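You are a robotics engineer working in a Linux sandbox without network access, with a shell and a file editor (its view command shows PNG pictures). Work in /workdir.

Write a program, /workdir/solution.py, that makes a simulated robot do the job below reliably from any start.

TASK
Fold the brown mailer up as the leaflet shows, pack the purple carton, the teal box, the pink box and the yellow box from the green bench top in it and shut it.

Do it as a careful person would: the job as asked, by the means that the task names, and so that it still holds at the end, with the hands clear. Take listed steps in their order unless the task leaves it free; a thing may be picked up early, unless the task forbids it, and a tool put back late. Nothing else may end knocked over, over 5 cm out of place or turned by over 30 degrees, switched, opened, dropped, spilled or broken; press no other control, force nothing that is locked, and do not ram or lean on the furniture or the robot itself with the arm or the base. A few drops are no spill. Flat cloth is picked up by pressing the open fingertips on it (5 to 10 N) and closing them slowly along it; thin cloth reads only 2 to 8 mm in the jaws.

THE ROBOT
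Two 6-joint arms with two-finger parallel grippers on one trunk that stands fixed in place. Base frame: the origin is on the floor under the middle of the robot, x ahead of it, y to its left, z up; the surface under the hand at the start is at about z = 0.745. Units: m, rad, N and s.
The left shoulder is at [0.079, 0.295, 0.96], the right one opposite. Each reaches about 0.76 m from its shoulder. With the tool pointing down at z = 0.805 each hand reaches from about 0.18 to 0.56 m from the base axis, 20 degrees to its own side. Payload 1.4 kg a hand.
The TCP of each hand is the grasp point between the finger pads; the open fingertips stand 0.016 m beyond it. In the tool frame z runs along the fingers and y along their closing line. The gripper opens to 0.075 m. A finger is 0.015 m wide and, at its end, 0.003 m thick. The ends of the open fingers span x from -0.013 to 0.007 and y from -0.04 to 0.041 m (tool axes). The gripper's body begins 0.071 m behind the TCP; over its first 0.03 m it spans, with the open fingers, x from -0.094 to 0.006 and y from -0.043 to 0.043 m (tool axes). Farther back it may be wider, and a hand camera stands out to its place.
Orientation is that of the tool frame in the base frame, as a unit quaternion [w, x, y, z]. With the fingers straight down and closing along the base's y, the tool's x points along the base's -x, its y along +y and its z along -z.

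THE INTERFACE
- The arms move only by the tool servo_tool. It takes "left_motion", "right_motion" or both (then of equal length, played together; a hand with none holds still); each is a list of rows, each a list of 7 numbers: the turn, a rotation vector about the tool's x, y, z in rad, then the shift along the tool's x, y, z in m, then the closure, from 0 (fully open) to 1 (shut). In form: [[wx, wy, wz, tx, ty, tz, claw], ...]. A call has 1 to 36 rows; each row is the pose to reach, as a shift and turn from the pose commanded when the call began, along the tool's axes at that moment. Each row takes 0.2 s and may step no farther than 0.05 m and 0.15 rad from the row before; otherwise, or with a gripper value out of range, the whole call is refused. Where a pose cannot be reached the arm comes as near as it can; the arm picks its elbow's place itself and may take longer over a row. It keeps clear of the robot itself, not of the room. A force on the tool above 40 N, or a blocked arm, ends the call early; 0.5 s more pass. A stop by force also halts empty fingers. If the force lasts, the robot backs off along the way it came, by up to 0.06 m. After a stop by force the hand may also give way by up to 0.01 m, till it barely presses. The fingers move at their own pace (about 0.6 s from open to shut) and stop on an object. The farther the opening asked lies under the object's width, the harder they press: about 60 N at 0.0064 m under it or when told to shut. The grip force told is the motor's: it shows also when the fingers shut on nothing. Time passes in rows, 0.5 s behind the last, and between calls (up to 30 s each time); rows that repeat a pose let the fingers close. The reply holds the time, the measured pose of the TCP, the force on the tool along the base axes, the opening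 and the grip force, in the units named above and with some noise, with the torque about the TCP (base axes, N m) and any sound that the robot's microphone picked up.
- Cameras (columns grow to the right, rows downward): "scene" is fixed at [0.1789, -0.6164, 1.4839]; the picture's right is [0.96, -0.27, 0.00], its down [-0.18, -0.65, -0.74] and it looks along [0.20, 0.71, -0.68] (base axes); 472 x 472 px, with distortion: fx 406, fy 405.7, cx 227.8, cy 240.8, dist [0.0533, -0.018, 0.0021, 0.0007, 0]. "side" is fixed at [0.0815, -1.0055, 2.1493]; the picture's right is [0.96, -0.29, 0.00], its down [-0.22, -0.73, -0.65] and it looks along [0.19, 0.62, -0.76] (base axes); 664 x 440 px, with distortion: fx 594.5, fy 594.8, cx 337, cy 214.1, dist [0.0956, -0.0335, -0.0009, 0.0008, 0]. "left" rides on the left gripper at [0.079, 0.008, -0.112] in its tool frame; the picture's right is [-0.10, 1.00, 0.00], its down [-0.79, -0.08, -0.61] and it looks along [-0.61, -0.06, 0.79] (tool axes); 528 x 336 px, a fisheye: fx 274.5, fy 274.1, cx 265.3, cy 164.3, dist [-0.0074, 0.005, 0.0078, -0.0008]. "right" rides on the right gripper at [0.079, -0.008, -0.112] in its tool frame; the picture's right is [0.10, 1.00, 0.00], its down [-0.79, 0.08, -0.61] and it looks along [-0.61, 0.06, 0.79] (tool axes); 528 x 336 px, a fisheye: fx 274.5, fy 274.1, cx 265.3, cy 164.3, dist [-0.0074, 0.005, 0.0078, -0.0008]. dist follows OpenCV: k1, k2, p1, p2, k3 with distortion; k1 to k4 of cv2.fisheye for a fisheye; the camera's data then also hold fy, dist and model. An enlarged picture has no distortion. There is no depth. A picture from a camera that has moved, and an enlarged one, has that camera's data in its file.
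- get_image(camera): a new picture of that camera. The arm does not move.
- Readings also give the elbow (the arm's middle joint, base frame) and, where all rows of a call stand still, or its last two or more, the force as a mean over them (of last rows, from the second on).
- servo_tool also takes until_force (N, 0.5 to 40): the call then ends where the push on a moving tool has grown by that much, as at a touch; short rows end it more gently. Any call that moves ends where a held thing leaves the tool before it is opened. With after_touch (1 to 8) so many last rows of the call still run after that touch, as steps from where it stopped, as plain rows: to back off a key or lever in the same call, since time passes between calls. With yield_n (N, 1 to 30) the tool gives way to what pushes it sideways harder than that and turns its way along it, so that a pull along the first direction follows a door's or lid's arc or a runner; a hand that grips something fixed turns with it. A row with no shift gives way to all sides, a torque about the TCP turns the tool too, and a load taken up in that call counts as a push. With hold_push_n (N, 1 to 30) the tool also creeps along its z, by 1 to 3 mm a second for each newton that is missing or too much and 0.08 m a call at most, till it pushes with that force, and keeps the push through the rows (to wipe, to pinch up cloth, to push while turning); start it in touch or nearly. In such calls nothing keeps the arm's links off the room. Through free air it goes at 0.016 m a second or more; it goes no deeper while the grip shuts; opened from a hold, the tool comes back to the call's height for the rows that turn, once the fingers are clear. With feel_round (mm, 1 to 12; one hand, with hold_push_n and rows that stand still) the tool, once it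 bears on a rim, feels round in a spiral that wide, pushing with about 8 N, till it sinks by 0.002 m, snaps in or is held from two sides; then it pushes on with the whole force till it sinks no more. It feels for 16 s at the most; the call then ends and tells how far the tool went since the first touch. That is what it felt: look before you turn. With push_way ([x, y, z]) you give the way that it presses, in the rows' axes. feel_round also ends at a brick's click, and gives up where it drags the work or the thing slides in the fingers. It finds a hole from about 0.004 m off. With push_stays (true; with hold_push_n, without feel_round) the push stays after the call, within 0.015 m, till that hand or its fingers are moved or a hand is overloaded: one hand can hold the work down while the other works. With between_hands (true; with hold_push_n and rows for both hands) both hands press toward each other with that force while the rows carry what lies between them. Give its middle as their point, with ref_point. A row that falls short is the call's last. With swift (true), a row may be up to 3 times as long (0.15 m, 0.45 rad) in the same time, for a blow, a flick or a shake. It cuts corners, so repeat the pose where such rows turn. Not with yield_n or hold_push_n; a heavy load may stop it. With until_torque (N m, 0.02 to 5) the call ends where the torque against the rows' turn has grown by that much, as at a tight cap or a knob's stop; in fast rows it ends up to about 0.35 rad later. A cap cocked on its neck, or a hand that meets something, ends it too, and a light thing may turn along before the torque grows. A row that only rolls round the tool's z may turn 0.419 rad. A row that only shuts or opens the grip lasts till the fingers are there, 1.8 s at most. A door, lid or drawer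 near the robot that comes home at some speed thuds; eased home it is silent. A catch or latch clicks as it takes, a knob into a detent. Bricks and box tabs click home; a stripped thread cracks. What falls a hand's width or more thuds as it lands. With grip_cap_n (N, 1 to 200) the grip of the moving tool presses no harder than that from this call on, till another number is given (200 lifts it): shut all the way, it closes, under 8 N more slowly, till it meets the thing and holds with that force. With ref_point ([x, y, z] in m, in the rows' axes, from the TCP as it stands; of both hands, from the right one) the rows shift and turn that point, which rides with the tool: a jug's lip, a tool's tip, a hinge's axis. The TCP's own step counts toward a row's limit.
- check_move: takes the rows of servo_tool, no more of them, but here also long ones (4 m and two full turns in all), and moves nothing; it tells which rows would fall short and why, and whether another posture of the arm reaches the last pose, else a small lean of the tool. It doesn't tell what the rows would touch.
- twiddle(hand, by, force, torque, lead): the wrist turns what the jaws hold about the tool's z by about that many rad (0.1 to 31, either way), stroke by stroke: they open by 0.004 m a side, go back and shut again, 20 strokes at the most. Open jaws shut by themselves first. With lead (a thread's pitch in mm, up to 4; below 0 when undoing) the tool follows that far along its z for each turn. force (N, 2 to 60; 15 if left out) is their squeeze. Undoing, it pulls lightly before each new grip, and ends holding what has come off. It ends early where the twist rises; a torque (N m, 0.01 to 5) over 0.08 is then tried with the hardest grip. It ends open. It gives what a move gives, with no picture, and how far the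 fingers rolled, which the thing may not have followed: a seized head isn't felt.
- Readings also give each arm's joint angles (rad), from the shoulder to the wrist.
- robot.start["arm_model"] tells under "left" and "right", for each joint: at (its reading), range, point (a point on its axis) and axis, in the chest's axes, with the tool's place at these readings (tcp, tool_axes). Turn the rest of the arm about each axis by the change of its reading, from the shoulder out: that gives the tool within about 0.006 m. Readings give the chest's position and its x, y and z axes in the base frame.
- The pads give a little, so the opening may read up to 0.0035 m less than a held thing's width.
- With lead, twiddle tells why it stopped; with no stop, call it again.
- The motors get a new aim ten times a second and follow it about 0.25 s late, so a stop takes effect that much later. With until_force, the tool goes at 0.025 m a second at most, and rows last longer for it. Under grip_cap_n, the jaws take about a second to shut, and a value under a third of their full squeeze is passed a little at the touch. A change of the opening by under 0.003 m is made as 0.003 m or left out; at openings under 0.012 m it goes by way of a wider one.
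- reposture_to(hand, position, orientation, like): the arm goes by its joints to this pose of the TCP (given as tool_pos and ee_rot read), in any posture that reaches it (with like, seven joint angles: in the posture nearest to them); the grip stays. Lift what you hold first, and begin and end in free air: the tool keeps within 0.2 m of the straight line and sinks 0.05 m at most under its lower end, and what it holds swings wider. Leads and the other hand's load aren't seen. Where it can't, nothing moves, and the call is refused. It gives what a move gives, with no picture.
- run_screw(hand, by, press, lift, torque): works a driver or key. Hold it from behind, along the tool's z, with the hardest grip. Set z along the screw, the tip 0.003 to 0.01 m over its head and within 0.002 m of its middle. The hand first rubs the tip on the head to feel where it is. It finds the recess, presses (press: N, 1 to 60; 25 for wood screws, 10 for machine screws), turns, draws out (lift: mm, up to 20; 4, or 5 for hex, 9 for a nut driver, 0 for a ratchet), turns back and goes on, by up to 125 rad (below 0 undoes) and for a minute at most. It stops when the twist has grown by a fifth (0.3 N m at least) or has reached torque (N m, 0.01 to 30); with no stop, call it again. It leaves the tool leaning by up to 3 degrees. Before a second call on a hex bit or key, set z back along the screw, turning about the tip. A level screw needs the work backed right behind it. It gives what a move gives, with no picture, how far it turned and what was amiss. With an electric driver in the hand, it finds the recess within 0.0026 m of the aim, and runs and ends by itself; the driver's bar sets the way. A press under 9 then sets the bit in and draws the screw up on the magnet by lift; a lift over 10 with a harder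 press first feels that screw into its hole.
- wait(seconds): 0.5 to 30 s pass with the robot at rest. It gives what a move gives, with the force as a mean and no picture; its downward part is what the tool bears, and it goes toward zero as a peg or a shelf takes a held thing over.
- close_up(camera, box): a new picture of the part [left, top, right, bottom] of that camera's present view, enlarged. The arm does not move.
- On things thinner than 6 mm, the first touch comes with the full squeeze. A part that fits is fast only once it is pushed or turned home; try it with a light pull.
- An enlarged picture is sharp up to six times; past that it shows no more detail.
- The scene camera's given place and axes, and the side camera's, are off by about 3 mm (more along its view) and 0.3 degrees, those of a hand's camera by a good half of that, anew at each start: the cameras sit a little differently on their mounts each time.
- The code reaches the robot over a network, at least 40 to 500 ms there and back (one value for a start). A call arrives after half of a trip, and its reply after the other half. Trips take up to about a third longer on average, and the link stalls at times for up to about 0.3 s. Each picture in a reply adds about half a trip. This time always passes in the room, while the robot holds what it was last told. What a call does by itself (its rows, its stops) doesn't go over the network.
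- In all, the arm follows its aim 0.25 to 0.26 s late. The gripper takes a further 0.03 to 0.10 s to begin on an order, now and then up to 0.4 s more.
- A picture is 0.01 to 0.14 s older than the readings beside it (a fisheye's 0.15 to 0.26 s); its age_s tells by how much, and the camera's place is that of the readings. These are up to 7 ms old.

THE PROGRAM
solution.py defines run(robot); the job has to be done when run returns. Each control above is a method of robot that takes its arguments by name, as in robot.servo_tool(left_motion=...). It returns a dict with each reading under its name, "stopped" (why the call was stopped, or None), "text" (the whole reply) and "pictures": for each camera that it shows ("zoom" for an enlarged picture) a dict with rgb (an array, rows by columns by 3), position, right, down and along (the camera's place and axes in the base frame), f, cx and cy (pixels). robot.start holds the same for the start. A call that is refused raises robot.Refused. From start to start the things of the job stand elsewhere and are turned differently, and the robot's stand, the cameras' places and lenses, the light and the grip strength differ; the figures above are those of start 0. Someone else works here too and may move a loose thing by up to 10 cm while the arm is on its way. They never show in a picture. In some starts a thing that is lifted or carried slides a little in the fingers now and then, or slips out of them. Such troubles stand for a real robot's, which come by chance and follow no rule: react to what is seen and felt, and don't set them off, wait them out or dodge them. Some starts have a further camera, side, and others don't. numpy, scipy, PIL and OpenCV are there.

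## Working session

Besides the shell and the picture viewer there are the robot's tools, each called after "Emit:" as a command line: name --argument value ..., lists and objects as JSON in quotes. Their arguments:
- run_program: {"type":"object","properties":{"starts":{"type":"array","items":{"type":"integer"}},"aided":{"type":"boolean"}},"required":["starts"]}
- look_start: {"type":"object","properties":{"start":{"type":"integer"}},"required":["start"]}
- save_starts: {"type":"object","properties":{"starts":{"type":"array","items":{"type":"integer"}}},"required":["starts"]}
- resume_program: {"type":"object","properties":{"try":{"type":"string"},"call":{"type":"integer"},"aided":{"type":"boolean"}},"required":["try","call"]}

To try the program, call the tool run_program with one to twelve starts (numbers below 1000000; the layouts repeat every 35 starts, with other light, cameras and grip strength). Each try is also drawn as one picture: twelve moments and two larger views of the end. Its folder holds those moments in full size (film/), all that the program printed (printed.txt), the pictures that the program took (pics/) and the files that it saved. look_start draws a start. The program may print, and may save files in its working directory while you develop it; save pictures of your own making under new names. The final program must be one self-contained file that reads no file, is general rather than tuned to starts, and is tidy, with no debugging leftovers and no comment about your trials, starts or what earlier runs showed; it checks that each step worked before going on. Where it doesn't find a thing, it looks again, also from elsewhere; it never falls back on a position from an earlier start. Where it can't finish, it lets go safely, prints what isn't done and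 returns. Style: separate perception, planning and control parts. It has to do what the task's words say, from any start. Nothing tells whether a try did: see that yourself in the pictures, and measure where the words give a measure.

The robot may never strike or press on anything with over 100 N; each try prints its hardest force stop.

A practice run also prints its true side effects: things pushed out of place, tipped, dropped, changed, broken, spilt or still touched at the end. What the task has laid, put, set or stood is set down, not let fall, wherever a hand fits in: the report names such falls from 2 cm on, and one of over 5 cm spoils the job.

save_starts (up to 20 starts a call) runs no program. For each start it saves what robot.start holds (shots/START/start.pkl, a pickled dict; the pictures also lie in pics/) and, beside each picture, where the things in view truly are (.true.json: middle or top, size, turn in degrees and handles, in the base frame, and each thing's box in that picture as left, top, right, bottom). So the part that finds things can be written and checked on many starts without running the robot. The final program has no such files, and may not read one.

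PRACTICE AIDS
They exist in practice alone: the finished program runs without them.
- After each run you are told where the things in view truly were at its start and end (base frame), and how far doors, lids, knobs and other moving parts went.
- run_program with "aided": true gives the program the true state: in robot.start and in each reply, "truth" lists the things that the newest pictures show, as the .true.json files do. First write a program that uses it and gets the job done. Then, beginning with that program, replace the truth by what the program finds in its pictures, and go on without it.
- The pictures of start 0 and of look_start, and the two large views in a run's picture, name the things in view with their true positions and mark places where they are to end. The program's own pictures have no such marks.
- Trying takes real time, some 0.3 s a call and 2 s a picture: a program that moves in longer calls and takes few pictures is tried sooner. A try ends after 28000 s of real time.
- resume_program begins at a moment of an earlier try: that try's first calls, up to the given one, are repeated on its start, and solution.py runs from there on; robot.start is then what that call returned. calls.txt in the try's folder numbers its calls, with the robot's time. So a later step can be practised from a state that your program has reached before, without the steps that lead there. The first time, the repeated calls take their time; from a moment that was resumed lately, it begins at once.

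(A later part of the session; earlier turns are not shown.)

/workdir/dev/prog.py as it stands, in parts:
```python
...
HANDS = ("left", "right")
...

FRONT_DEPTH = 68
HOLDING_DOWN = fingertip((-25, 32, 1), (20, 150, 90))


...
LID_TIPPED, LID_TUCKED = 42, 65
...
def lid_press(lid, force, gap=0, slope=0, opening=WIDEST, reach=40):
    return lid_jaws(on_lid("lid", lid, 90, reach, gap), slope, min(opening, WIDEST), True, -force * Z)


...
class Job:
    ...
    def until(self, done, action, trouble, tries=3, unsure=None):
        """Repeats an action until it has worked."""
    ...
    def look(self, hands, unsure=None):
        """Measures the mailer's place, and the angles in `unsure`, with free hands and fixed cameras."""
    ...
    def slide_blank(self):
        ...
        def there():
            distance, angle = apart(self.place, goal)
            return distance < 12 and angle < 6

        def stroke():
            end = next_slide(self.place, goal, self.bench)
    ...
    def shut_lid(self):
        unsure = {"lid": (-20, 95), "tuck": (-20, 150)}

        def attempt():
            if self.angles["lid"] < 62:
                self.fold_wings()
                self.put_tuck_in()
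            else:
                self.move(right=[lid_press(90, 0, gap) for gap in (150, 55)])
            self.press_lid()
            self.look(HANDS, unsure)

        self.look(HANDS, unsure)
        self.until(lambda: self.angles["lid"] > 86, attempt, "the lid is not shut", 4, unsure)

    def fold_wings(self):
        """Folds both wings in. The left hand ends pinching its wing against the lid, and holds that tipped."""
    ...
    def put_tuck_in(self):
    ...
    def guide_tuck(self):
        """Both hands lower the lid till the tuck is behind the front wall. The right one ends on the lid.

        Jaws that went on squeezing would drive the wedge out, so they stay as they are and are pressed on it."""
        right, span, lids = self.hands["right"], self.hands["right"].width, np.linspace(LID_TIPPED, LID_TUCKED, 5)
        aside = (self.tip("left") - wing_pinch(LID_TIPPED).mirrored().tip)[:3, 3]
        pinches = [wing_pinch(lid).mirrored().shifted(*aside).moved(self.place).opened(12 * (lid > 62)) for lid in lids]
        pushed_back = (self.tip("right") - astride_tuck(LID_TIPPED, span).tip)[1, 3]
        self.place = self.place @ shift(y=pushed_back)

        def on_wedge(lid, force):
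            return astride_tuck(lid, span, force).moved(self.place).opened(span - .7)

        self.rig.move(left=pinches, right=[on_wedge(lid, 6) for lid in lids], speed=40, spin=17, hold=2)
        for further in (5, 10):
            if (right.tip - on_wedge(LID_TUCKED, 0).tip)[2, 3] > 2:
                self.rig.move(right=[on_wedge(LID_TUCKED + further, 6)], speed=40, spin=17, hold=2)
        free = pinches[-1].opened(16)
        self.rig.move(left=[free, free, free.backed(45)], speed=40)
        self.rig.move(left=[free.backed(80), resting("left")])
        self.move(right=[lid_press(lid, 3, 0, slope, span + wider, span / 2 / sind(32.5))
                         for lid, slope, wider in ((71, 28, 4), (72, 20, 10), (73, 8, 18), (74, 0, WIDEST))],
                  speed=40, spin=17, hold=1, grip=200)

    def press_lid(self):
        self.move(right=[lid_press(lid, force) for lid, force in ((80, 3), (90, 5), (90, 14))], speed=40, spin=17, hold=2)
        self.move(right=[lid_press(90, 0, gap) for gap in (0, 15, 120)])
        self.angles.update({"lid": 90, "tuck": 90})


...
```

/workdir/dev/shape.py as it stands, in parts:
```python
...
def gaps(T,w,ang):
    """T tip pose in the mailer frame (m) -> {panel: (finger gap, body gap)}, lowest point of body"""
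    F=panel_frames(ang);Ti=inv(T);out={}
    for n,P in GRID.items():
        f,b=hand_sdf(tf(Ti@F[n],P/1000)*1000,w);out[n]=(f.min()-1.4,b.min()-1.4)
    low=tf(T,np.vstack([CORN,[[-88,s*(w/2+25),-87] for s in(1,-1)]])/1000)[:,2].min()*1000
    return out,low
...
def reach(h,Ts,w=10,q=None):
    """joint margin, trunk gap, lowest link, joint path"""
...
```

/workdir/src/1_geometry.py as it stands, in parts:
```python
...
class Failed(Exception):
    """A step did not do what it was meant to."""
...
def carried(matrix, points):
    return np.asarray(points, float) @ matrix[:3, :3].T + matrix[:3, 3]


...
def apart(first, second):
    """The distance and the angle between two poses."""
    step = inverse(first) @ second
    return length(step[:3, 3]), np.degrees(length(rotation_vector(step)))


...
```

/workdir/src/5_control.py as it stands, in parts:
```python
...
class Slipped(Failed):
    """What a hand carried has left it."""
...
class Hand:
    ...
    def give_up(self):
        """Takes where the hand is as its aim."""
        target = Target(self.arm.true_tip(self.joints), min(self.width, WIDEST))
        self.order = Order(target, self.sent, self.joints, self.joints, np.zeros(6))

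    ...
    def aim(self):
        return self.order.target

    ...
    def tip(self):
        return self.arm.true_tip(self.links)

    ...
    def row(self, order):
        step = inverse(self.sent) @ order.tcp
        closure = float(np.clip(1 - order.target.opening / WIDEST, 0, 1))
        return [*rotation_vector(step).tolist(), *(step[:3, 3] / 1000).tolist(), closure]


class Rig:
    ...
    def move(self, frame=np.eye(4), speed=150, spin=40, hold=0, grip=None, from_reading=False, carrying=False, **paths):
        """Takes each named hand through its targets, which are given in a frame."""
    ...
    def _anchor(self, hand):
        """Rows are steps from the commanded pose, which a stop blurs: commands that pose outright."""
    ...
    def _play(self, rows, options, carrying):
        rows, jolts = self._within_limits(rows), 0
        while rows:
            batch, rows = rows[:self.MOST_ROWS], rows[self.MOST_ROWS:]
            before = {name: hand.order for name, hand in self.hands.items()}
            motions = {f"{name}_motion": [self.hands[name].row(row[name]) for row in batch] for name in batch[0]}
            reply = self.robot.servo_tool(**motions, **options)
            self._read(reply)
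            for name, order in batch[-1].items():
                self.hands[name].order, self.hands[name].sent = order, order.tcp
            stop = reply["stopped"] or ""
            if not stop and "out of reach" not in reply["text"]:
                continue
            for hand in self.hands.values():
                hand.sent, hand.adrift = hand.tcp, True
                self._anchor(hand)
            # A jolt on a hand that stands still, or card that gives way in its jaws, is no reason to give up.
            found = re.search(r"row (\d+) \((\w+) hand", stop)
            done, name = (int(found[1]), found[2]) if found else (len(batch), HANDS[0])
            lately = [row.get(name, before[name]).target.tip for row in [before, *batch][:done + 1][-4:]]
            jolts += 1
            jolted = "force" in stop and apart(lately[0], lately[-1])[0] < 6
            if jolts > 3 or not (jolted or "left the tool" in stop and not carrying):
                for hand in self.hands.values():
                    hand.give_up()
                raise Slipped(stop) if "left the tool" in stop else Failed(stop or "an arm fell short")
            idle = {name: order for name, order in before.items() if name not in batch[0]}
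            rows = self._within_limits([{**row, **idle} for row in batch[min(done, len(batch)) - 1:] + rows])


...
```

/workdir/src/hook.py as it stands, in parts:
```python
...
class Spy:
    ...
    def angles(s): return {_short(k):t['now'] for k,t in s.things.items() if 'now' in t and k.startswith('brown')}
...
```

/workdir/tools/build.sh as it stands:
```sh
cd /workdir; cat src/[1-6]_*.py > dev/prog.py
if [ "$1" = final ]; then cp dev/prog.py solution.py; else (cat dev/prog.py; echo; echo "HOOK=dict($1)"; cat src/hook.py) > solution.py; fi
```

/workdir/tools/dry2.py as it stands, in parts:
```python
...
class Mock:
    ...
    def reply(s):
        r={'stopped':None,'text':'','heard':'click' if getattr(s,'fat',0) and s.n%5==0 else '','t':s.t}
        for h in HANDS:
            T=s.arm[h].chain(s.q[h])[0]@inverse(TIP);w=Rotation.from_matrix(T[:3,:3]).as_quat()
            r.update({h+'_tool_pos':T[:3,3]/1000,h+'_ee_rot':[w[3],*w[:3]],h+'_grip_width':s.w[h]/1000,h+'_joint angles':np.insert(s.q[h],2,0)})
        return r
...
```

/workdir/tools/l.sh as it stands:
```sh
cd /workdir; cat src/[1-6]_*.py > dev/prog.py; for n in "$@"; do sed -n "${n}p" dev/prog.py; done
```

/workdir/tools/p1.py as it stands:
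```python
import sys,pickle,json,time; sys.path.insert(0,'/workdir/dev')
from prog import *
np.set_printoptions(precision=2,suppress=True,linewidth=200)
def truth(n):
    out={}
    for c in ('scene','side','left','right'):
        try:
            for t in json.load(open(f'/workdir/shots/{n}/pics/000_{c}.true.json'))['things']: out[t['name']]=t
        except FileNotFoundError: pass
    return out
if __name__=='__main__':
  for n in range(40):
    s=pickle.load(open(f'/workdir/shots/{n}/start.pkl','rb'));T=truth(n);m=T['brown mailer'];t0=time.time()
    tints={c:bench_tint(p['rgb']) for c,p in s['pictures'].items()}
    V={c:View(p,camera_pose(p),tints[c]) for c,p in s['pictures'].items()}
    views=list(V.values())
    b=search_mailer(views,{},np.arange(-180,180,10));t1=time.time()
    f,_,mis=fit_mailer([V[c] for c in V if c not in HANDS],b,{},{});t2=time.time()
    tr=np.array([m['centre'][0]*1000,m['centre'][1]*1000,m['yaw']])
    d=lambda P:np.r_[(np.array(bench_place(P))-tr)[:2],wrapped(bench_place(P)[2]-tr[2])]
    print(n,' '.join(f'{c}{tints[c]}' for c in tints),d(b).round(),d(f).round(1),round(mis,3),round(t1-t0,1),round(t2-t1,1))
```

```bash
cd /workdir; cat > /tmp/e.py <<'E'
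import sys; sys.path.insert(0,'tools'); from ed import *
sub(6,'''        for further in (5, 10):
            if (right.tip - on_wedge(LID_TUCKED, 0).tip)[2, 3] > 2:
                self.rig.move(right=[on_wedge(LID_TUCKED + further, 6)], speed=40, spin=17, hold=2)
''','''        if (right.tip - on_wedge(LID_TUCKED, 0).tip)[2, 3] > 7:
            self.rig.move(right=[on_wedge(LID_TUCKED + further, 6) for further in (9, 9, 9, 2)], speed=40, spin=17, hold=1)
''')
sub(6,'''        unsure = {"lid": (-20, 95), "tuck": (-20, 150)}

        def attempt():
            if self.angles["lid"] < 62:
                self.fold_wings()
                self.put_tuck_in()
            else:
                self.move(right=[lid_press(90, 0, gap) for gap in (150, 55)])
            self.press_lid()
            self.look(HANDS, unsure)

        self.look(HANDS, unsure)
        self.until(lambda: self.angles["lid"] > 86, attempt, "the lid is not shut", 4, unsure)
''','''        unsure, gaps = {"lid": (-20, 95), "tuck": (-20, 150)}, []

        def attempt():
            if self.angles["lid"] < 58:
                self.fold_wings()
                self.put_tuck_in()
            else:
                self.move(right=[lid_press(90, 0, gap) for gap in (150, 55)])
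            gaps.append(self.press_lid(min(14 + 4 * len(gaps), 22)))
            self.look(HANDS, unsure)

        self.look(HANDS, unsure)
        self.until(lambda: gaps and gaps[-1] < 3.5 and self.angles["lid"] > 79, attempt, "the lid is not shut", 7, unsure)
''')
sub(6,'''    def press_lid(self):
        self.move(right=[lid_press(lid, force) for lid, force in ((80, 3), (90, 5), (90, 14))], speed=40, spin=17, hold=2)
        self.move(right=[lid_press(90, 0, gap) for gap in (0, 15, 120)])
        self.angles.update({"lid": 90, "tuck": 90})
''','''    def press_lid(self, force):
        """Presses the lid home. Returns how far above its shut place the finger came to rest."""
        self.move(right=[lid_press(80, 3), lid_press(90, 5), lid_press(90, force)], speed=40, spin=17, hold=2)
        gap = (self.tip("right") - self.aim("right").tip)[2, 3]
        self.move(right=[lid_press(90, 0, height) for height in (0, 15, 120)])
        self.angles.update({"lid": 90, "tuck": 90})
        return gap
''')
sub(6,'''            distance, angle = apart(self.place, goal)
            return distance < 12 and angle < 6
''','''            distance, angle = apart(self.place, goal)
            nearer = carried(goal - self.place, FRONT_EDGE)[0]      # the pushing hand needs room before the trunk
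            return distance < 12 and angle < 6 and nearer < 15
''')
sub(4,'''FRONT_DEPTH = 68
''','''FRONT_DEPTH = 68
FRONT_EDGE = np.array([52.0, -127, 0])
''')
cut(5,'''            stop = reply["stopped"] or ""''','''            idle = {name''','''            stop, short = reply["stopped"] or "", re.search(r"out of reach.*?row (\\d+)", reply["text"])
            if not stop and not short:
                continue
            for hand in self.hands.values():
                hand.sent, hand.adrift = hand.tcp, True
                self._anchor(hand)
            # A jolt on a hand that stands still, or card that gives way in its jaws, is no reason to give up.
            found = re.search(r"row (\\d+) \\((\\w+) hand", stop)
            done, name = (int(found[1]), found[2]) if found else (int(short[1]) if short else len(batch), HANDS[0])
            lately = [row.get(name, before[name]).target.tip for row in [before, *batch][:done + 1][-4:]]
            jolts += 1
            jolted = "force" in stop and apart(lately[0], lately[-1])[0] < 6
            if jolts > 3 or not (jolted or not stop or "left the tool" in stop and not carrying):
                for hand in self.hands.values():
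                    hand.give_up()
                raise Slipped(stop) if "left the tool" in stop else Failed(stop or "an arm fell short")
''')
E
python3 /tmp/e.py; grep -n -A6 "^def carried" src/1_geometry.py; sed -n 160,186p src/5_control.py
```

```text
82:def carried(matrix, points):
83-    return np.asarray(points, float) @ matrix[:3, :3].T + matrix[:3, 3]
84-
85-
86-def between(first, second, share):
87-    axes = first[:3, :3] @ rotation(share * rotation_vector(inverse(first) @ second))
88-    return pose(axes, first[:3, 3] * (1 - share) + second[:3, 3] * share)
        rows, jolts = self._within_limits(rows), 0
        while rows:
            batch, rows = rows[:self.MOST_ROWS], rows[self.MOST_ROWS:]
            before = {name: hand.order for name, hand in self.hands.items()}
            motions = {f"{name}_motion": [self.hands[name].row(row[name]) for row in batch] for name in batch[0]}
            reply = self.robot.servo_tool(**motions, **options)
            self._read(reply)
            for name, order in batch[-1].items():
                self.hands[name].order, self.hands[name].sent = order, order.tcp
            stop, short = reply["stopped"] or "", re.search(r"out of reach.*?row (\d+)", reply["text"])
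            if not stop and not short:
                continue
            for hand in self.hands.values():
                hand.sent, hand.adrift = hand.tcp, True
                self._anchor(hand)
            # A jolt on a hand that stands still, or card that gives way in its jaws, is no reason to give up.
            found = re.search(r"row (\d+) \((\w+) hand", stop)
            done, name = (int(found[1]), found[2]) if found else (int(short[1]) if short else len(batch), HANDS[0])
            lately = [row.get(name, before[name]).target.tip for row in [before, *batch][:done + 1][-4:]]
            jolts += 1
            jolted = "force" in stop and apart(lately[0], lately[-1])[0] < 6
            if jolts > 3 or not (jolted or not stop or "left the tool" in stop and not carrying):
                for hand in self.hands.values():
                    hand.give_up()
                raise Slipped(stop) if "left the tool" in stop else Failed(stop or "an arm fell short")
            idle = {name: order for name, order in before.items() if name not in batch[0]}
            rows = self._within_limits([{**row, **idle} for row in batch[min(done, len(batch)) - 1:] + rows])
```

```bash
cd /workdir; sh tools/build.sh "fix=0"; sh tools/l.sh; timeout 500 python3 -u tools/dry2.py 4 2>&1 | grep -v "^Trying" | tail -8
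```

```text
('near left j5', 'turn_back_wall:1786/attempt:1773') 1 [(0.18, 4)]
('near left j5', 'shut:1461/turn_back_wall:1787') 1 [(0.18, 4)]
('near right j4', 'release:1468/turn_back_wall:1793') 1 [(0.09, 4)]
('near left j5', 'turn_back_wall:1794/attempt:1773') 1 [(0.19, 4)]
('low left', 'turn_back_wall:1794/attempt:1773') 1 [(-10.61, 4)]
('low left', 'turn_back_wall:1797/attempt:1773') 1 [(-5.5, 4)]
('body left', 'release:1468/attempt:1860') 1 [(-2.03, 4)]
('near right j4', 'put_tuck_in:2086/attempt:2031') 1 [(0.19, 4)]
```

Emit:
run_program --starts '[4,6,11,13,17,28,29,30,31,33,34,35]' --aided true

```text
start 4: the program ran to its end; ended at 1027 s after 567 calls; force stops 1, the hardest at 40 N; side effects: none; picture: runs/082_start4/film.png
truly, at the start (base frame, m): brown mailer middle [0.328, 0.029, 0.746], turned -97.0 degrees; purple carton middle [0.278, -0.267, 0.759], turned -94.0 degrees; brown mailer inside top [0.332, 0.029, 0.748], turned -97.0 degrees; teal box middle [0.532, -0.239, 0.753], turned -103.0 degrees; pink box middle [0.327, 0.354, 0.753], turned 64.0 degrees; yellow box middle [0.242, 0.301, 0.753], turned 96.0 degrees; brown mailer right outer wall middle [0.312, -0.102, 0.746], turned to -0.0 degrees (shut 90.0, open 0.0); brown mailer left wall top middle [0.348, 0.198, 0.746], turned to 0.0 degrees (shut 90.0, open 0.0); brown mailer right wall top middle [0.308, -0.139, 0.746], turned to 0.0 degrees (shut 90.0, open 0.0); brown mailer left inner wall middle [0.352, 0.235, 0.746], turned to 0.0 degrees (shut 90.0, open 0.0); brown mailer left outer wall middle [0.343, 0.161, 0.746], turned to -0.0 degrees (shut 90.0, open 0.0); brown mailer right inner wall middle [0.304, -0.176, 0.746], turned to 0.0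 degrees (shut 90.0, open 0.0); brown mailer right front ear middle [0.223, -0.08, 0.746], turned to -0.0 degrees (shut 90.0, open 0.0); brown mailer right back ear middle [0.405, -0.102, 0.746], turned to 0.0 degrees (shut 90.0, open 0.0); brown mailer left front ear middle [0.251, 0.16, 0.746], turned to -0.0 degrees (shut 90.0, open 0.0); brown mailer left back ear middle [0.433, 0.139, 0.746], turned to 0.0 degrees (shut 90.0, open 0.0)
truly, at the end (base frame, m): brown mailer middle [0.416, 0.006, 0.746], turned -86.0 degrees; purple carton middle [0.458, 0.005, 0.762], turned -176.0 degrees; brown mailer inside top [0.42, 0.006, 0.748], turned -86.0 degrees; teal box middle [0.396, 0.002, 0.756], turned -87.0 degrees; pink box middle [0.399, 0.045, 0.756], turned 93.0 degrees; yellow box middle [0.402, -0.039, 0.756], turned 92.0 degrees; brown mailer right wall top middle [0.423, -0.089, 0.815], turned to 79.2 degrees (shut 90.0, open 0.0); brown mailer left wall top middle [0.409, 0.101, 0.815], turned to 84.6 degrees (shut 90.0, open 0.0); brown mailer right front ear middle [0.39, -0.091, 0.779], turned to 89.5 degrees (shut 90.0, open 0.0); brown mailer left front ear middle [0.376, 0.099, 0.779], turned to 89.5 degrees (shut 90.0, open 0.0); brown mailer right outer wall middle [0.423, -0.092, 0.781], turned to 89.7 degrees (shut 90.0, open 0.0); brown mailer right lid wing middle [0.423, -0.075, 0.787], turned to 103.1 degrees (shut 90.0, open 0.0); brown mailer right inner wall middle [0.423, -0.085, 0.782], turned to 100.1 degrees (shut 90.0, open 0.0); brown mailer left outer wall middle [0.409, 0.104, 0.781], turned to 89.6 degrees (shut 90.0, open 0.0); brown mailer left inner wall middle [0.409, 0.097, 0.782], turned to 94.8 degrees (shut 90.0,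 open 0.0); brown mailer left lid wing middle [0.411, 0.087, 0.788], turned to 103.2 degrees (shut 90.0, open 0.0)
truly, parts that move: brown mailer right outer wall turns from 90 (shut) to 0 (open) degrees: -0 at the start, -0 to 91.8 on the way, 89.7 at the end; brown mailer left wall top turns from 90 (shut) to 0 (open) degrees: 0 at the start, 0 to 99.2 on the way, 84.6 at the end; brown mailer right wall top turns from 90 (shut) to 0 (open) degrees: 0 at the start, 0 to 82.7 on the way, 79.2 at the end; brown mailer left inner wall turns from 90 (shut) to 0 (open) degrees: 0 at the start, -0.1 to 103 on the way, 94.8 at the end; brown mailer left outer wall turns from 90 (shut) to 0 (open) degrees: -0 at the start, -0 to 90.4 on the way, 89.6 at the end; brown mailer right inner wall turns from 90 (shut) to 0 (open) degrees: 0 at the start, 0 to 110.8 on the way, 100.1 at the end; brown mailer right front ear turns from 90 (shut) to 0 (open) degrees: -0 at the start, -3.2 to 163.4 on the way, 89.5 at the end; brown mailer right back ear turns from 90 (shut) to 0 (open) degrees: 0 at the start, -1.1 to 150.7 on the way, 89.5 at the end

start 6: the program ran to its end; ended at 1151 s after 547 calls; force stops 0; side effects: none; picture: runs/082_start6/film.png
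truly, at the start (base frame, m): brown mailer middle [0.369, 0.018, 0.746], turned -101.0 degrees; purple carton middle [0.338, -0.304, 0.759], turned 17.0 degrees; brown mailer inside top [0.372, 0.017, 0.748], turned -101.0 degrees; teal box middle [0.466, -0.234, 0.753], turned 161.0 degrees; pink box middle [0.258, 0.324, 0.753], turned 22.0 degrees; yellow box middle [0.547, 0.232, 0.753], turned -75.0 degrees; brown mailer right inner wall middle [0.328, -0.185, 0.746], turned to 0.0 degrees (shut 90.0, open 0.0); brown mailer right wall top middle [0.335, -0.149, 0.746], turned to 0.0 degrees (shut 90.0, open 0.0); brown mailer right outer wall middle [0.343, -0.112, 0.746], turned to -0.0 degrees (shut 90.0, open 0.0); brown mailer right back ear middle [0.435, -0.119, 0.746], turned to 0.0 degrees (shut 90.0, open 0.0); brown mailer right front ear middle [0.255, -0.083, 0.746], turned to -0.0 degrees (shut 90.0, open 0.0); brown mailer left front ear middle [0.302, 0.155, 0.746], turned to -0.0 degrees (shut 90.0, open 0.0); brown mailer left outer wall middle [0.394, 0.148, 0.746], turned to -0.0 degrees (shut 90.0, open 0.0); brown mailer left wall top middle [0.402, 0.185, 0.746], turned to 0.0 degrees (shut 90.0, open 0.0); brown mailer right lid wing middle [0.528, -0.128, 0.746], turned to 0.0 degrees (shut 90.0, open 0.0); brown mailer left inner wall middle [0.409, 0.221, 0.746], turned to 0.0 degrees (shut 90.0, open 0.0)
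truly, at the end (base frame, m): brown mailer middle [0.407, 0.008, 0.746], turned -84.0 degrees; purple carton middle [0.448, 0.02, 0.762], turned 6.0 degrees; brown mailer inside top [0.411, 0.009, 0.748], turned -84.0 degrees; teal box middle [0.391, 0.008, 0.756], turned 97.0 degrees; pink box middle [0.389, 0.051, 0.756], turned 97.0 degrees; yellow box middle [0.399, -0.034, 0.756], turned -87.0 degrees; brown mailer right wall top middle [0.416, -0.086, 0.815], turned to 79.0 degrees (shut 90.0, open 0.0); brown mailer left wall top middle [0.397, 0.103, 0.815], turned to 84.6 degrees (shut 90.0, open 0.0); brown mailer right front ear middle [0.384, -0.09, 0.779], turned to 89.5 degrees (shut 90.0, open 0.0); brown mailer left front ear middle [0.364, 0.099, 0.779], turned to 89.5 degrees (shut 90.0, open 0.0); brown mailer right outer wall middle [0.417, -0.09, 0.781], turned to 89.7 degrees (shut 90.0, open 0.0); brown mailer right lid wing middle [0.416, -0.072, 0.787], turned to 103.1 degrees (shut 90.0, open 0.0); brown mailer right inner wall middle [0.416, -0.083, 0.782], turned to 100.3 degrees (shut 90.0, open 0.0); brown mailer left outer wall middle [0.396, 0.106, 0.781], turned to 89.6 degrees (shut 90.0, open 0.0); brown mailer left inner wall middle [0.397, 0.099, 0.782], turned to 94.7 degrees (shut 90.0, open 0.0); brown mailer left lid wing middle [0.399, 0.089, 0.788], turned to 103.2 degrees (shut 90.0, open 0.0)
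truly, parts that move: brown mailer right inner wall turns from 90 (shut) to 0 (open) degrees: 0 at the start, -0.1 to 110.9 on the way, 100.3 at the end; brown mailer right wall top turns from 90 (shut) to 0 (open) degrees: 0 at the start, 0 to 82.2 on the way, 79 at the end; brown mailer right outer wall turns from 90 (shut) to 0 (open) degrees: -0 at the start, -0 to 91.8 on the way, 89.7 at the end; brown mailer right back ear turns from 90 (shut) to 0 (open) degrees: 0 at the start, -1.2 to 152.7 on the way, 89.5 at the end; brown mailer right front ear turns from 90 (shut) to 0 (open) degrees: -0 at the start, -5.9 to 161.9 on the way, 89.5 at the end; brown mailer left front ear turns from 90 (shut) to 0 (open) degrees: -0 at the start, -5.9 to 157 on the way, 89.5 at the end; brown mailer left outer wall turns from 90 (shut) to 0 (open) degrees: -0 at the start, -0.1 to 90.3 on the way, 89.6 at the end; brown mailer left wall top turns from 90 (shut) to 0 (open) degrees: 0 at the start, 0 to 99 on the way, 84.6 at the end

start 11: the program ran to its end; ended at 1012 s after 538 calls; force stops 0; side effects: none; picture: runs/082_start11/film.png
truly, at the start (base frame, m): brown mailer middle [0.421, 0.134, 0.746], turned -107.0 degrees; purple carton middle [0.555, -0.12, 0.759], turned -80.0 degrees; brown mailer inside top [0.424, 0.133, 0.748], turned -107.0 degrees; teal box middle [0.658, -0.122, 0.753], turned 33.0 degrees; pink box middle [0.668, 0.313, 0.753], turned 33.0 degrees; yellow box middle [0.394, 0.433, 0.753], turned 161.0 degrees; brown mailer left front ear middle [0.368, 0.277, 0.746], turned to -0.0 degrees (shut 90.0, open 0.0); brown mailer front wall middle [0.332, 0.161, 0.746], turned to 0.0 degrees (shut 90.0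, open 0.0); brown mailer left outer wall middle [0.459, 0.261, 0.746], turned to -0.0 degrees (shut 90.0, open 0.0); brown mailer left wall top middle [0.47, 0.297, 0.746], turned to 0.0 degrees (shut 90.0, open 0.0); brown mailer left inner wall middle [0.481, 0.332, 0.746], turned to 0.0 degrees (shut 90.0, open 0.0); brown mailer right front ear middle [0.298, 0.045, 0.746], turned to -0.0 degrees (shut 90.0, open 0.0); brown mailer left back ear middle [0.544, 0.224, 0.746], turned to 0.0 degrees (shut 90.0, open 0.0); brown mailer back wall middle [0.51, 0.107, 0.746], turned to -0.0 degrees (shut 90.0, open 0.0); brown mailer right outer wall middle [0.382, 0.008, 0.746], turned to -0.0 degrees (shut 90.0, open 0.0); brown mailer right wall top middle [0.371, -0.028, 0.746], turned to 0.0 degrees (shut 90.0, open 0.0)
truly, at the end (base frame, m): brown mailer middle [0.412, 0.002, 0.746], turned -89.0 degrees; purple carton middle [0.454, 0.007, 0.762], turned -180.0 degrees; brown mailer inside top [0.416, 0.002, 0.748], turned -89.0 degrees; teal box middle [0.392, 0.003, 0.756], turned 90.0 degrees; pink box middle [0.392, 0.046, 0.756], turned -90.0 degrees; yellow box middle [0.397, -0.04, 0.756], turned 87.0 degrees; brown mailer right wall top middle [0.414, -0.093, 0.815], turned to 79.4 degrees (shut 90.0, open 0.0); brown mailer left wall top middle [0.411, 0.097, 0.815], turned to 83.2 degrees (shut 90.0, open 0.0); brown mailer right front ear middle [0.381, -0.094, 0.779], turned to 89.5 degrees (shut 90.0, open 0.0); brown mailer left front ear middle [0.378, 0.097, 0.779], turned to 89.5 degrees (shut 90.0, open 0.0); brown mailer right outer wall middle [0.414, -0.096, 0.781], turned to 89.7 degrees (shut 90.0, open 0.0); brown mailer right lid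 wing middle [0.415, -0.079, 0.787], turned to 103.1 degrees (shut 90.0, open 0.0); brown mailer right inner wall middle [0.414, -0.089, 0.782], turned to 99.9 degrees (shut 90.0, open 0.0); brown mailer left outer wall middle [0.41, 0.101, 0.781], turned to 89.6 degrees (shut 90.0, open 0.0); brown mailer left inner wall middle [0.411, 0.093, 0.782], turned to 96.2 degrees (shut 90.0, open 0.0); brown mailer left lid wing middle [0.412, 0.083, 0.788], turned to 103.2 degrees (shut 90.0, open 0.0)
truly, parts that move: brown mailer left front ear turns from 90 (shut) to 0 (open) degrees: -0 at the start, -6.4 to 159 on the way, 89.5 at the end; brown mailer front wall turns from 90 (shut) to 0 (open) degrees: 0 at the start, 0 to 138.1 on the way, 89.3 at the end; brown mailer left outer wall turns from 90 (shut) to 0 (open) degrees: -0 at the start, -0 to 90.3 on the way, 89.6 at the end; brown mailer left wall top turns from 90 (shut) to 0 (open) degrees: 0 at the start, 0 to 99.2 on the way, 83.2 at the end; brown mailer left inner wall turns from 90 (shut) to 0 (open) degrees: 0 at the start, -0.1 to 108.8 on the way, 96.2 at the end; brown mailer right front ear turns from 90 (shut) to 0 (open) degrees: -0 at the start, -6.4 to 161.9 on the way, 89.5 at the end; brown mailer left back ear turns from 90 (shut) to 0 (open) degrees: 0 at the start, -3.2 to 145.2 on the way, 89.5 at the end; brown mailer back wall turns from 90 (shut) to 0 (open) degrees: -0 at the start, -0.6 to 138.3 on the way, 91 at the end

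start 13: the program ran to its end; ended at 1178 s after 568 calls; force stops 0; side effects: none; picture: runs/082_start13/film.png
truly, at the start (base frame, m): brown mailer middle [0.358, 0.012, 0.746], turned -88.0 degrees; purple carton middle [0.248, -0.214, 0.759], turned -167.0 degrees; brown mailer inside top [0.362, 0.012, 0.748], turned -88.0 degrees; teal box middle [0.576, -0.26, 0.753], turned 118.0 degrees; pink box middle [0.549, 0.268, 0.753], turned 174.0 degrees; yellow box middle [0.283, 0.4, 0.753], turned -53.0 degrees; brown mailer right front ear middle [0.27, -0.112, 0.746], turned to -0.0 degrees (shut 90.0, open 0.0); brown mailer right outer wall middle [0.362, -0.121, 0.746], turned to -0.0 degrees (shut 90.0, open 0.0); brown mailer right wall top middle [0.363, -0.158, 0.746], turned to 0.0 degrees (shut 90.0, open 0.0); brown mailer front wall middle [0.266, 0.009, 0.746], turned to 0.0 degrees (shut 90.0, open 0.0); brown mailer right inner wall middle [0.364, -0.195, 0.746], turned to 0.0 degrees (shut 90.0, open 0.0); brown mailer right back ear middle [0.453, -0.107, 0.746], turned to 0.0 degrees (shut 90.0, open 0.0); brown mailer back wall middle [0.451, 0.014, 0.746], turned to -0.0 degrees (shut 90.0, open 0.0); brown mailer left front ear middle [0.263, 0.131, 0.746], turned to -0.0 degrees (shut 90.0, open 0.0); brown mailer left outer wall middle [0.355, 0.144, 0.746], turned to -0.0 degrees (shut 90.0, open 0.0); brown mailer left wall top middle [0.354, 0.182, 0.746], turned to 0.0 degrees (shut 90.0, open 0.0)
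truly, at the end (base frame, m): brown mailer middle [0.42, 0.005, 0.746], turned -88.0 degrees; purple carton middle [0.463, 0.008, 0.762], turned -178.0 degrees; brown mailer inside top [0.424, 0.005, 0.748], turned -88.0 degrees; teal box middle [0.398, 0.005, 0.756], turned 89.0 degrees; pink box middle [0.406, 0.048, 0.756], turned -91.0 degrees; yellow box middle [0.407, -0.039, 0.756], turned -92.0 degrees; brown mailer right wall top middle [0.423, -0.09, 0.815], turned to 77.5 degrees (shut 90.0, open 0.0); brown mailer left wall top middle [0.417, 0.1, 0.815], turned to 83.9 degrees (shut 90.0, open 0.0); brown mailer right front ear middle [0.39, -0.091, 0.779], turned to 89.5 degrees (shut 90.0, open 0.0); brown mailer left front ear middle [0.384, 0.099, 0.779], turned to 89.5 degrees (shut 90.0, open 0.0); brown mailer right outer wall middle [0.423, -0.094, 0.781], turned to 89.7 degrees (shut 90.0, open 0.0); brown mailer right inner wall middle [0.423, -0.087, 0.782], turned to 101.7 degrees (shut 90.0, open 0.0); brown mailer right lid wing middle [0.424, -0.076, 0.787], turned to 103.1 degrees (shut 90.0, open 0.0); brown mailer left outer wall middle [0.417, 0.103, 0.781], turned to 89.6 degrees (shut 90.0, open 0.0); brown mailer left inner wall middle [0.417, 0.096, 0.782], turned to 95.4 degrees (shut 90.0, open 0.0); brown mailer left lid wing middle [0.419, 0.086, 0.788], turned to 103.2 degrees (shut 90.0, open 0.0)
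truly, parts that move: brown mailer right front ear turns from 90 (shut) to 0 (open) degrees: -0 at the start, -8.2 to 159.4 on the way, 89.5 at the end; brown mailer right outer wall turns from 90 (shut) to 0 (open) degrees: -0 at the start, -0 to 91.2 on the way, 89.7 at the end; brown mailer right wall top turns from 90 (shut) to 0 (open) degrees: 0 at the start, 0 to 80.1 on the way, 77.5 at the end; brown mailer front wall turns from 90 (shut) to 0 (open) degrees: 0 at the start, 0 to 138.9 on the way, 89.3 at the end; brown mailer right inner wall turns from 90 (shut) to 0 (open) degrees: 0 at the start, 0 to 107.7 on the way, 101.7 at the end; brown mailer right back ear turns from 90 (shut) to 0 (open) degrees: 0 at the start, -1 to 152.4 on the way, 89.6 at the end; brown mailer back wall turns from 90 (shut) to 0 (open) degrees: -0 at the start, -0.5 to 138.3 on the way, 91.1 at the end; brown mailer left front ear turns from 90 (shut) to 0 (open) degrees: -0 at the start, -8.2 to 157.8 on the way, 89.5 at the end

start 17: the program ran to its end; ended at 1046 s after 547 calls; force stops 0; side effects: none; picture: runs/082_start17/film.png
truly, at the start (base frame, m): brown mailer middle [0.445, 0.061, 0.746], turned -72.0 degrees; purple carton middle [0.37, -0.15, 0.759], turned -136.0 degrees; brown mailer inside top [0.449, 0.063, 0.748], turned -72.0 degrees; teal box middle [0.633, -0.11, 0.753], turned -151.0 degrees; pink box middle [0.641, 0.344, 0.753], turned 9.0 degrees; yellow box middle [0.556, 0.439, 0.753], turned 161.0 degrees; brown mailer left inner wall middle [0.38, 0.258, 0.746], turned to 0.0 degrees (shut 90.0, open 0.0); brown mailer left wall top middle [0.392, 0.223, 0.746], turned to 0.0 degrees (shut 90.0, open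 0.0); brown mailer left front ear middle [0.32, 0.148, 0.746], turned to -0.0 degrees (shut 90.0, open 0.0); brown mailer left outer wall middle [0.404, 0.187, 0.746], turned to -0.0 degrees (shut 90.0, open 0.0); brown mailer left back ear middle [0.494, 0.205, 0.746], turned to 0.0 degrees (shut 90.0, open 0.0); brown mailer front wall middle [0.357, 0.032, 0.746], turned to 0.0 degrees (shut 90.0, open 0.0); brown mailer back wall middle [0.534, 0.091, 0.746], turned to -0.0 degrees (shut 90.0, open 0.0); brown mailer left lid wing middle [0.585, 0.226, 0.746], turned to 0.0 degrees (shut 90.0, open 0.0); brown mailer lid middle [0.621, 0.12, 0.746], turned to -0.0 degrees (shut 90.0, open 0.0); brown mailer right front ear middle [0.397, -0.083, 0.746], turned to -0.0 degrees (shut 90.0, open 0.0)
truly, at the end (base frame, m): brown mailer middle [0.414, 0.001, 0.746], turned -87.0 degrees; purple carton middle [0.456, 0.005, 0.762], turned -178.0 degrees; brown mailer inside top [0.418, 0.001, 0.748], turned -87.0 degrees; teal box middle [0.395, 0.002, 0.756], turned -90.0 degrees; pink box middle [0.395, 0.045, 0.756], turned 90.0 degrees; yellow box middle [0.404, -0.042, 0.756], turned 87.0 degrees; brown mailer right wall top middle [0.418, -0.095, 0.815], turned to 75.9 degrees (shut 90.0, open 0.0); brown mailer left wall top middle [0.409, 0.096, 0.815], turned to 84.6 degrees (shut 90.0, open 0.0); brown mailer right front ear middle [0.385, -0.096, 0.78], turned to 89.6 degrees (shut 90.0, open 0.0); brown mailer right outer wall middle [0.419, -0.098, 0.781], turned to 89.8 degrees (shut 90.0, open 0.0); brown mailer right lid wing middle [0.419, -0.081, 0.787], turned to 103.1 degrees (shut 90.0, open 0.0); brown mailer left front ear middle [0.376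, 0.094, 0.78], turned to 89.5 degrees (shut 90.0, open 0.0); brown mailer right inner wall middle [0.418, -0.091, 0.783], turned to 103.4 degrees (shut 90.0, open 0.0); brown mailer left outer wall middle [0.409, 0.099, 0.781], turned to 89.6 degrees (shut 90.0, open 0.0); brown mailer left inner wall middle [0.409, 0.092, 0.782], turned to 94.7 degrees (shut 90.0, open 0.0); brown mailer left lid wing middle [0.411, 0.082, 0.788], turned to 103.2 degrees (shut 90.0, open 0.0)
truly, parts that move: brown mailer left inner wall turns from 90 (shut) to 0 (open) degrees: 0 at the start, -0.1 to 108.1 on the way, 94.7 at the end; brown mailer left wall top turns from 90 (shut) to 0 (open) degrees: 0 at the start, 0 to 99.1 on the way, 84.6 at the end; brown mailer left front ear turns from 90 (shut) to 0 (open) degrees: -0 at the start, -4.4 to 165 on the way, 89.5 at the end; brown mailer left outer wall turns from 90 (shut) to 0 (open) degrees: -0 at the start, -0.1 to 90.4 on the way, 89.6 at the end; brown mailer left back ear turns from 90 (shut) to 0 (open) degrees: 0 at the start, -3.1 to 146.9 on the way, 89.5 at the end; brown mailer front wall turns from 90 (shut) to 0 (open) degrees: 0 at the start, -0.1 to 136.9 on the way, 89.2 at the end; brown mailer back wall turns from 90 (shut) to 0 (open) degrees: -0 at the start, -0.4 to 137.9 on the way, 91.1 at the end; brown mailer left lid wing turns from 90 (shut) to 0 (open) degrees: 0 at the start, -1.6 to 172 on the way, 103.2 at the end

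start 28: the program ran to its end; ended at 986 s after 506 calls; force stops 0; side effects: none; picture: runs/082_start28/film.png
truly, at the start (base frame, m): brown mailer middle [0.412, 0.019, 0.746], turned -72.0 degrees; purple carton middle [0.34, -0.229, 0.759], turned -121.0 degrees; brown mailer inside top [0.416, 0.021, 0.748], turned -72.0 degrees; teal box middle [0.59, -0.247, 0.753], turned 105.0 degrees; pink box middle [0.387, 0.347, 0.753], turned -3.0 degrees; yellow box middle [0.611, 0.385, 0.753], turned -79.0 degrees; brown mailer front wall middle [0.324, -0.009, 0.746], turned to 0.0 degrees (shut 90.0, open 0.0); brown mailer left front ear middle [0.288, 0.107, 0.746], turned to -0.0 degrees (shut 90.0, open 0.0); brown mailer left outer wall middle [0.372, 0.146, 0.746], turned to -0.0 degrees (shut 90.0, open 0.0); brown mailer left wall top middle [0.36, 0.181, 0.746], turned to 0.0 degrees (shut 90.0, open 0.0); brown mailer right front ear middle [0.361, -0.124, 0.746], turned to -0.0 degrees (shut 90.0, open 0.0); brown mailer left inner wall middle [0.349, 0.216, 0.746], turned to 0.0 degrees (shut 90.0, open 0.0); brown mailer left back ear middle [0.463, 0.163, 0.746], turned to 0.0 degrees (shut 90.0, open 0.0); brown mailer right outer wall middle [0.452, -0.107, 0.746], turned to -0.0 degrees (shut 90.0, open 0.0); brown mailer right wall top middle [0.463, -0.142, 0.746], turned to 0.0 degrees (shut 90.0, open 0.0); brown mailer right inner wall middle [0.475, -0.177, 0.746], turned to 0.0 degrees (shut 90.0, open 0.0)
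truly, at the end (base frame, m): brown mailer middle [0.41, 0.001, 0.746], turned -87.0 degrees; purple carton middle [0.453, 0.002, 0.762], turned -177.0 degrees; brown mailer inside top [0.414, 0.001, 0.748], turned -87.0 degrees; teal box middle [0.393, -0.001, 0.756], turned 93.0 degrees; pink box middle [0.397, 0.043, 0.756], turned 93.0 degrees; yellow box middle [0.403, -0.043, 0.756], turned -92.0 degrees; brown mailer right wall top middle [0.416, -0.094, 0.815], turned to 77.6 degrees (shut 90.0, open 0.0); brown mailer left wall top middle [0.405, 0.096, 0.815], turned to 83.6 degrees (shut 90.0, open 0.0); brown mailer right front ear middle [0.383, -0.096, 0.78], turned to 89.5 degrees (shut 90.0, open 0.0); brown mailer right outer wall middle [0.416, -0.098, 0.781], turned to 89.7 degrees (shut 90.0, open 0.0); brown mailer left front ear middle [0.372, 0.094, 0.78], turned to 89.5 degrees (shut 90.0, open 0.0); brown mailer right lid wing middle [0.416, -0.08, 0.787], turned to 103.1 degrees (shut 90.0, open 0.0); brown mailer right inner wall middle [0.416, -0.09, 0.782], turned to 101.7 degrees (shut 90.0, open 0.0); brown mailer left outer wall middle [0.405, 0.099, 0.781], turned to 89.6 degrees (shut 90.0, open 0.0); brown mailer left inner wall middle [0.405, 0.092, 0.782], turned to 95.7 degrees (shut 90.0, open 0.0); brown mailer left lid wing middle [0.407, 0.082, 0.788], turned to 103.2 degrees (shut 90.0, open 0.0)
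truly, parts that move: brown mailer front wall turns from 90 (shut) to 0 (open) degrees: 0 at the start, 0 to 137.8 on the way, 89.2 at the end; brown mailer left front ear turns from 90 (shut) to 0 (open) degrees: -0 at the start, -6 to 159.5 on the way, 89.5 at the end; brown mailer left outer wall turns from 90 (shut) to 0 (open) degrees: -0 at the start, -0.1 to 90.4 on the way, 89.6 at the end; brown mailer left wall top turns from 90 (shut) to 0 (open) degrees: 0 at the start, 0 to 99.3 on the way, 83.6 at the end; brown mailer right front ear turns from 90 (shut) to 0 (open) degrees: -0 at the start, -6 to 160.5 on the way, 89.5 at the end; brown mailer left inner wall turns from 90 (shut) to 0 (open) degrees: 0 at the start, -0.1 to 102.1 on the way, 95.7 at the end; brown mailer left back ear turns from 90 (shut) to 0 (open) degrees: 0 at the start, -3.4 to 150.2 on the way, 89.5 at the end; brown mailer right outer wall turns from 90 (shut) to 0 (open) degrees: -0 at the start, -0 to 91.3 on the way, 89.7 at the end

start 29: the program ran to its end; ended at 1042 s after 538 calls; force stops 0; side effects: none; picture: runs/082_start29/film.png
truly, at the start (base frame, m): brown mailer middle [0.448, 0.081, 0.746], turned -77.0 degrees; purple carton middle [0.477, -0.217, 0.759], turned -42.0 degrees; brown mailer inside top [0.452, 0.082, 0.748], turned -77.0 degrees; teal box middle [0.634, -0.151, 0.753], turned -179.0 degrees; pink box middle [0.549, 0.468, 0.753], turned 150.0 degrees; yellow box middle [0.536, 0.3, 0.753], turned -92.0 degrees; brown mailer left inner wall middle [0.403, 0.282, 0.746], turned to 0.0 degrees (shut 90.0, open 0.0); brown mailer left wall top middle [0.411, 0.247, 0.746], turned to 0.0 degrees (shut 90.0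, open 0.0); brown mailer left front ear middle [0.332, 0.179, 0.746], turned to -0.0 degrees (shut 90.0, open 0.0); brown mailer left outer wall middle [0.419, 0.21, 0.746], turned to -0.0 degrees (shut 90.0, open 0.0); brown mailer right inner wall middle [0.494, -0.121, 0.746], turned to 0.0 degrees (shut 90.0, open 0.0); brown mailer right front ear middle [0.386, -0.058, 0.746], turned to -0.0 degrees (shut 90.0, open 0.0)
truly, at the end (base frame, m): brown mailer middle [0.412, 0.004, 0.746], turned -90.0 degrees; purple carton middle [0.454, 0.007, 0.762], turned 179.0 degrees; brown mailer inside top [0.416, 0.004, 0.748], turned -90.0 degrees; teal box middle [0.394, 0.004, 0.756], turned -90.0 degrees; pink box middle [0.397, 0.047, 0.756], turned 91.0 degrees; yellow box middle [0.4, -0.039, 0.756], turned -96.0 degrees; brown mailer right wall top middle [0.412, -0.091, 0.815], turned to 76.8 degrees (shut 90.0, open 0.0); brown mailer left wall top middle [0.412, 0.099, 0.815], turned to 82.2 degrees (shut 90.0, open 0.0); brown mailer right front ear middle [0.379, -0.091, 0.78], turned to 89.6 degrees (shut 90.0, open 0.0); brown mailer right outer wall middle [0.412, -0.095, 0.781], turned to 89.7 degrees (shut 90.0, open 0.0); brown mailer right inner wall middle [0.412, -0.087, 0.783], turned to 102.5 degrees (shut 90.0, open 0.0); brown mailer right lid wing middle [0.413, -0.077, 0.787], turned to 103.1 degrees (shut 90.0, open 0.0); brown mailer left front ear middle [0.379, 0.099, 0.78], turned to 89.5 degrees (shut 90.0, open 0.0); brown mailer left outer wall middle [0.412, 0.102, 0.781], turned to 89.6 degrees (shut 90.0, open 0.0); brown mailer left inner wall middle [0.412, 0.095, 0.782], turned to 97.1 degrees (shut 90.0, open 0.0); brown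 mailer left lid wing middle [0.413, 0.085, 0.788], turned to 103.2 degrees (shut 90.0, open 0.0)
truly, parts that move: brown mailer left inner wall turns from 90 (shut) to 0 (open) degrees: 0 at the start, 0 to 109.3 on the way, 97.1 at the end; brown mailer left wall top turns from 90 (shut) to 0 (open) degrees: 0 at the start, 0 to 99 on the way, 82.2 at the end; brown mailer left front ear turns from 90 (shut) to 0 (open) degrees: -0 at the start, -5.9 to 162.2 on the way, 89.5 at the end; brown mailer left outer wall turns from 90 (shut) to 0 (open) degrees: -0 at the start, -0 to 90.3 on the way, 89.6 at the end; brown mailer right inner wall turns from 90 (shut) to 0 (open) degrees: 0 at the start, 0 to 111.6 on the way, 102.5 at the end; brown mailer right front ear turns from 90 (shut) to 0 (open) degrees: -0 at the start, -5.9 to 167.5 on the way, 89.6 at the end; brown mailer front wall turns from 90 (shut) to 0 (open) degrees: 0 at the start, 0 to 137.8 on the way, 89.2 at the end; brown mailer left back ear turns from 90 (shut) to 0 (open) degrees: 0 at the start, -3.2 to 143.8 on the way, 89.5 at the end

start 30: the program ran to its end; ended at 810 s after 475 calls; force stops 2, the hardest at 40 N; side effects: none; picture: runs/082_start30/film.png
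truly, at the start (base frame, m): brown mailer middle [0.377, 0.115, 0.746], turned -79.0 degrees; purple carton middle [0.594, -0.244, 0.759], turned -82.0 degrees; brown mailer inside top [0.381, 0.116, 0.748], turned -79.0 degrees; teal box middle [0.569, -0.064, 0.753], turned -118.0 degrees; pink box middle [0.495, 0.364, 0.753], turned 166.0 degrees; yellow box middle [0.338, 0.449, 0.753], turned -32.0 degrees; brown mailer left outer wall middle [0.35, 0.245, 0.746], turned to -0.0 degrees (shut 90.0, open 0.0); brown mailer left wall top middle [0.343, 0.282, 0.746], turned to 0.0 degrees (shut 90.0, open 0.0); brown mailer left front ear middle [0.263, 0.216, 0.746], turned to -0.0 degrees (shut 90.0, open 0.0); brown mailer left inner wall middle [0.336, 0.318, 0.746], turned to 0.0 degrees (shut 90.0, open 0.0); brown mailer left back ear middle [0.443, 0.252, 0.746], turned to 0.0 degrees (shut 90.0, open 0.0); brown mailer front wall middle [0.286, 0.097, 0.746], turned to 0.0 degrees (shut 90.0, open 0.0); brown mailer back wall middle [0.468, 0.134, 0.746], turned to -0.0 degrees (shut 90.0, open 0.0); brown mailer left lid wing middle [0.535, 0.262, 0.746], turned to 0.0 degrees (shut 90.0, open 0.0); brown mailer lid middle [0.558, 0.152, 0.746], turned to -0.0 degrees (shut 90.0, open 0.0); brown mailer right front ear middle [0.311, -0.022, 0.746], turned to -0.0 degrees (shut 90.0, open 0.0)
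truly, at the end (base frame, m): brown mailer middle [0.396, 0.004, 0.746], turned -91.0 degrees; purple carton middle [0.248, 0.497, 0.759], turned -63.0 degrees; brown mailer inside top [0.4, 0.004, 0.748], turned -91.0 degrees; teal box middle [0.522, 0.44, 0.753], turned -74.0 degrees; pink box middle [0.445, 0.438, 0.753], turned 104.0 degrees; yellow box middle [0.365, 0.437, 0.753], turned -76.0 degrees; brown mailer left lid wing middle [0.457, 0.115, 0.872], turned to -0.2 degrees (shut 90.0, open 0.0); brown mailer left wall top middle [0.397, 0.099, 0.815], turned to 81.2 degrees (shut 90.0, open 0.0); brown mailer left front ear middle [0.364, 0.1, 0.78], turned to 89.5 degrees (shut 90.0, open 0.0); brown mailer left outer wall middle [0.397, 0.102, 0.781], turned to 89.7 degrees (shut 90.0, open 0.0); brown mailer left inner wall middle [0.397, 0.095, 0.782], turned to 98.1 degrees (shut 90.0, open 0.0); brown mailer left back ear middle [0.43, 0.098, 0.779], turned to 89.5 degrees (shut 90.0, open 0.0); brown mailer right lid wing middle [0.453, -0.109, 0.872], turned to 0.6 degrees (shut 90.0, open 0.0); brown mailer right wall top middle [0.394, -0.091, 0.815], turned to 79.9 degrees (shut 90.0, open 0.0); brown mailer right front ear middle [0.361, -0.091, 0.78], turned to 89.5 degrees (shut 90.0, open 0.0); brown mailer right outer wall middle [0.394, -0.095, 0.781], turned to 89.7 degrees (shut 90.0, open 0.0)
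truly, parts that move: brown mailer left outer wall turns from 90 (shut) to 0 (open) degrees: -0 at the start, -0 to 90.3 on the way, 89.7 at the end; brown mailer left wall top turns from 90 (shut) to 0 (open) degrees: 0 at the start, 0 to 99 on the way, 81.2 at the end; brown mailer left front ear turns from 90 (shut) to 0 (open) degrees: -0 at the start, -3.9 to 161.5 on the way, 89.5 at the end; brown mailer left inner wall turns from 90 (shut) to 0 (open) degrees: 0 at the start, -0.1 to 109.9 on the way, 98.1 at the end; brown mailer left back ear turns from 90 (shut) to 0 (open) degrees: 0 at the start, -3.1 to 147 on the way, 89.5 at the end; brown mailer front wall turns from 90 (shut) to 0 (open) degrees: 0 at the start, 0 to 136.6 on the way, 89.1 at the end; brown mailer back wall turns from 90 (shut) to 0 (open) degrees: -0 at the start, -0.4 to 137.5 on the way, 90.4 at the end; brown mailer left lid wing turns from 90 (shut) to 0 (open) degrees: 0 at the start, -1.3 to 0.1 on the way, -0.2 at the end
Trying again: the purple carton is not in the jaws.
Trying again: a pose is out of reach.
Trying again: a pose is out of reach.
Trying again: a pose is out of reach.
Trying again: a pose is out of reach.
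Trying again: a pose is out of reach.
Trying again: a pose is out of reach.
Trying again: the purple carton could not be moved.
Trying again: a pose is out of reach.
Trying again: a pose is out of reach.
Trying again: a pose is out of reach.
Trying again: a pose is out of reach.
Trying again: a pose is out of reach.
Trying again: a pose is out of reach.
Trying again: the purple carton could not be moved.
Trying again: a pose is out of reach.
Trying again: a pose is out of reach.
Trying again: a pose is out of reach.
Trying again: a pose is out of reach.
Trying again: a pose is out of reach.
Trying again: a pose is out of reach.
Trying again: the purple carton could not be moved.
Trying again: a pose is out of reach.
Trying again: a pose is out of reach.
Trying again: a pose is out of reach.
Trying again: a pose is out of reach.
Trying again: a pose is out of reach.
Trying again: a pose is out of reach.
Trying again: the purple carton could not be moved.
Stopped in pack the boxes: the purple carton is not in the mailer

start 31: the program ran to its end; ended at 1060 s after 545 calls; force stops 0; side effects: none; picture: runs/082_start31/film.png
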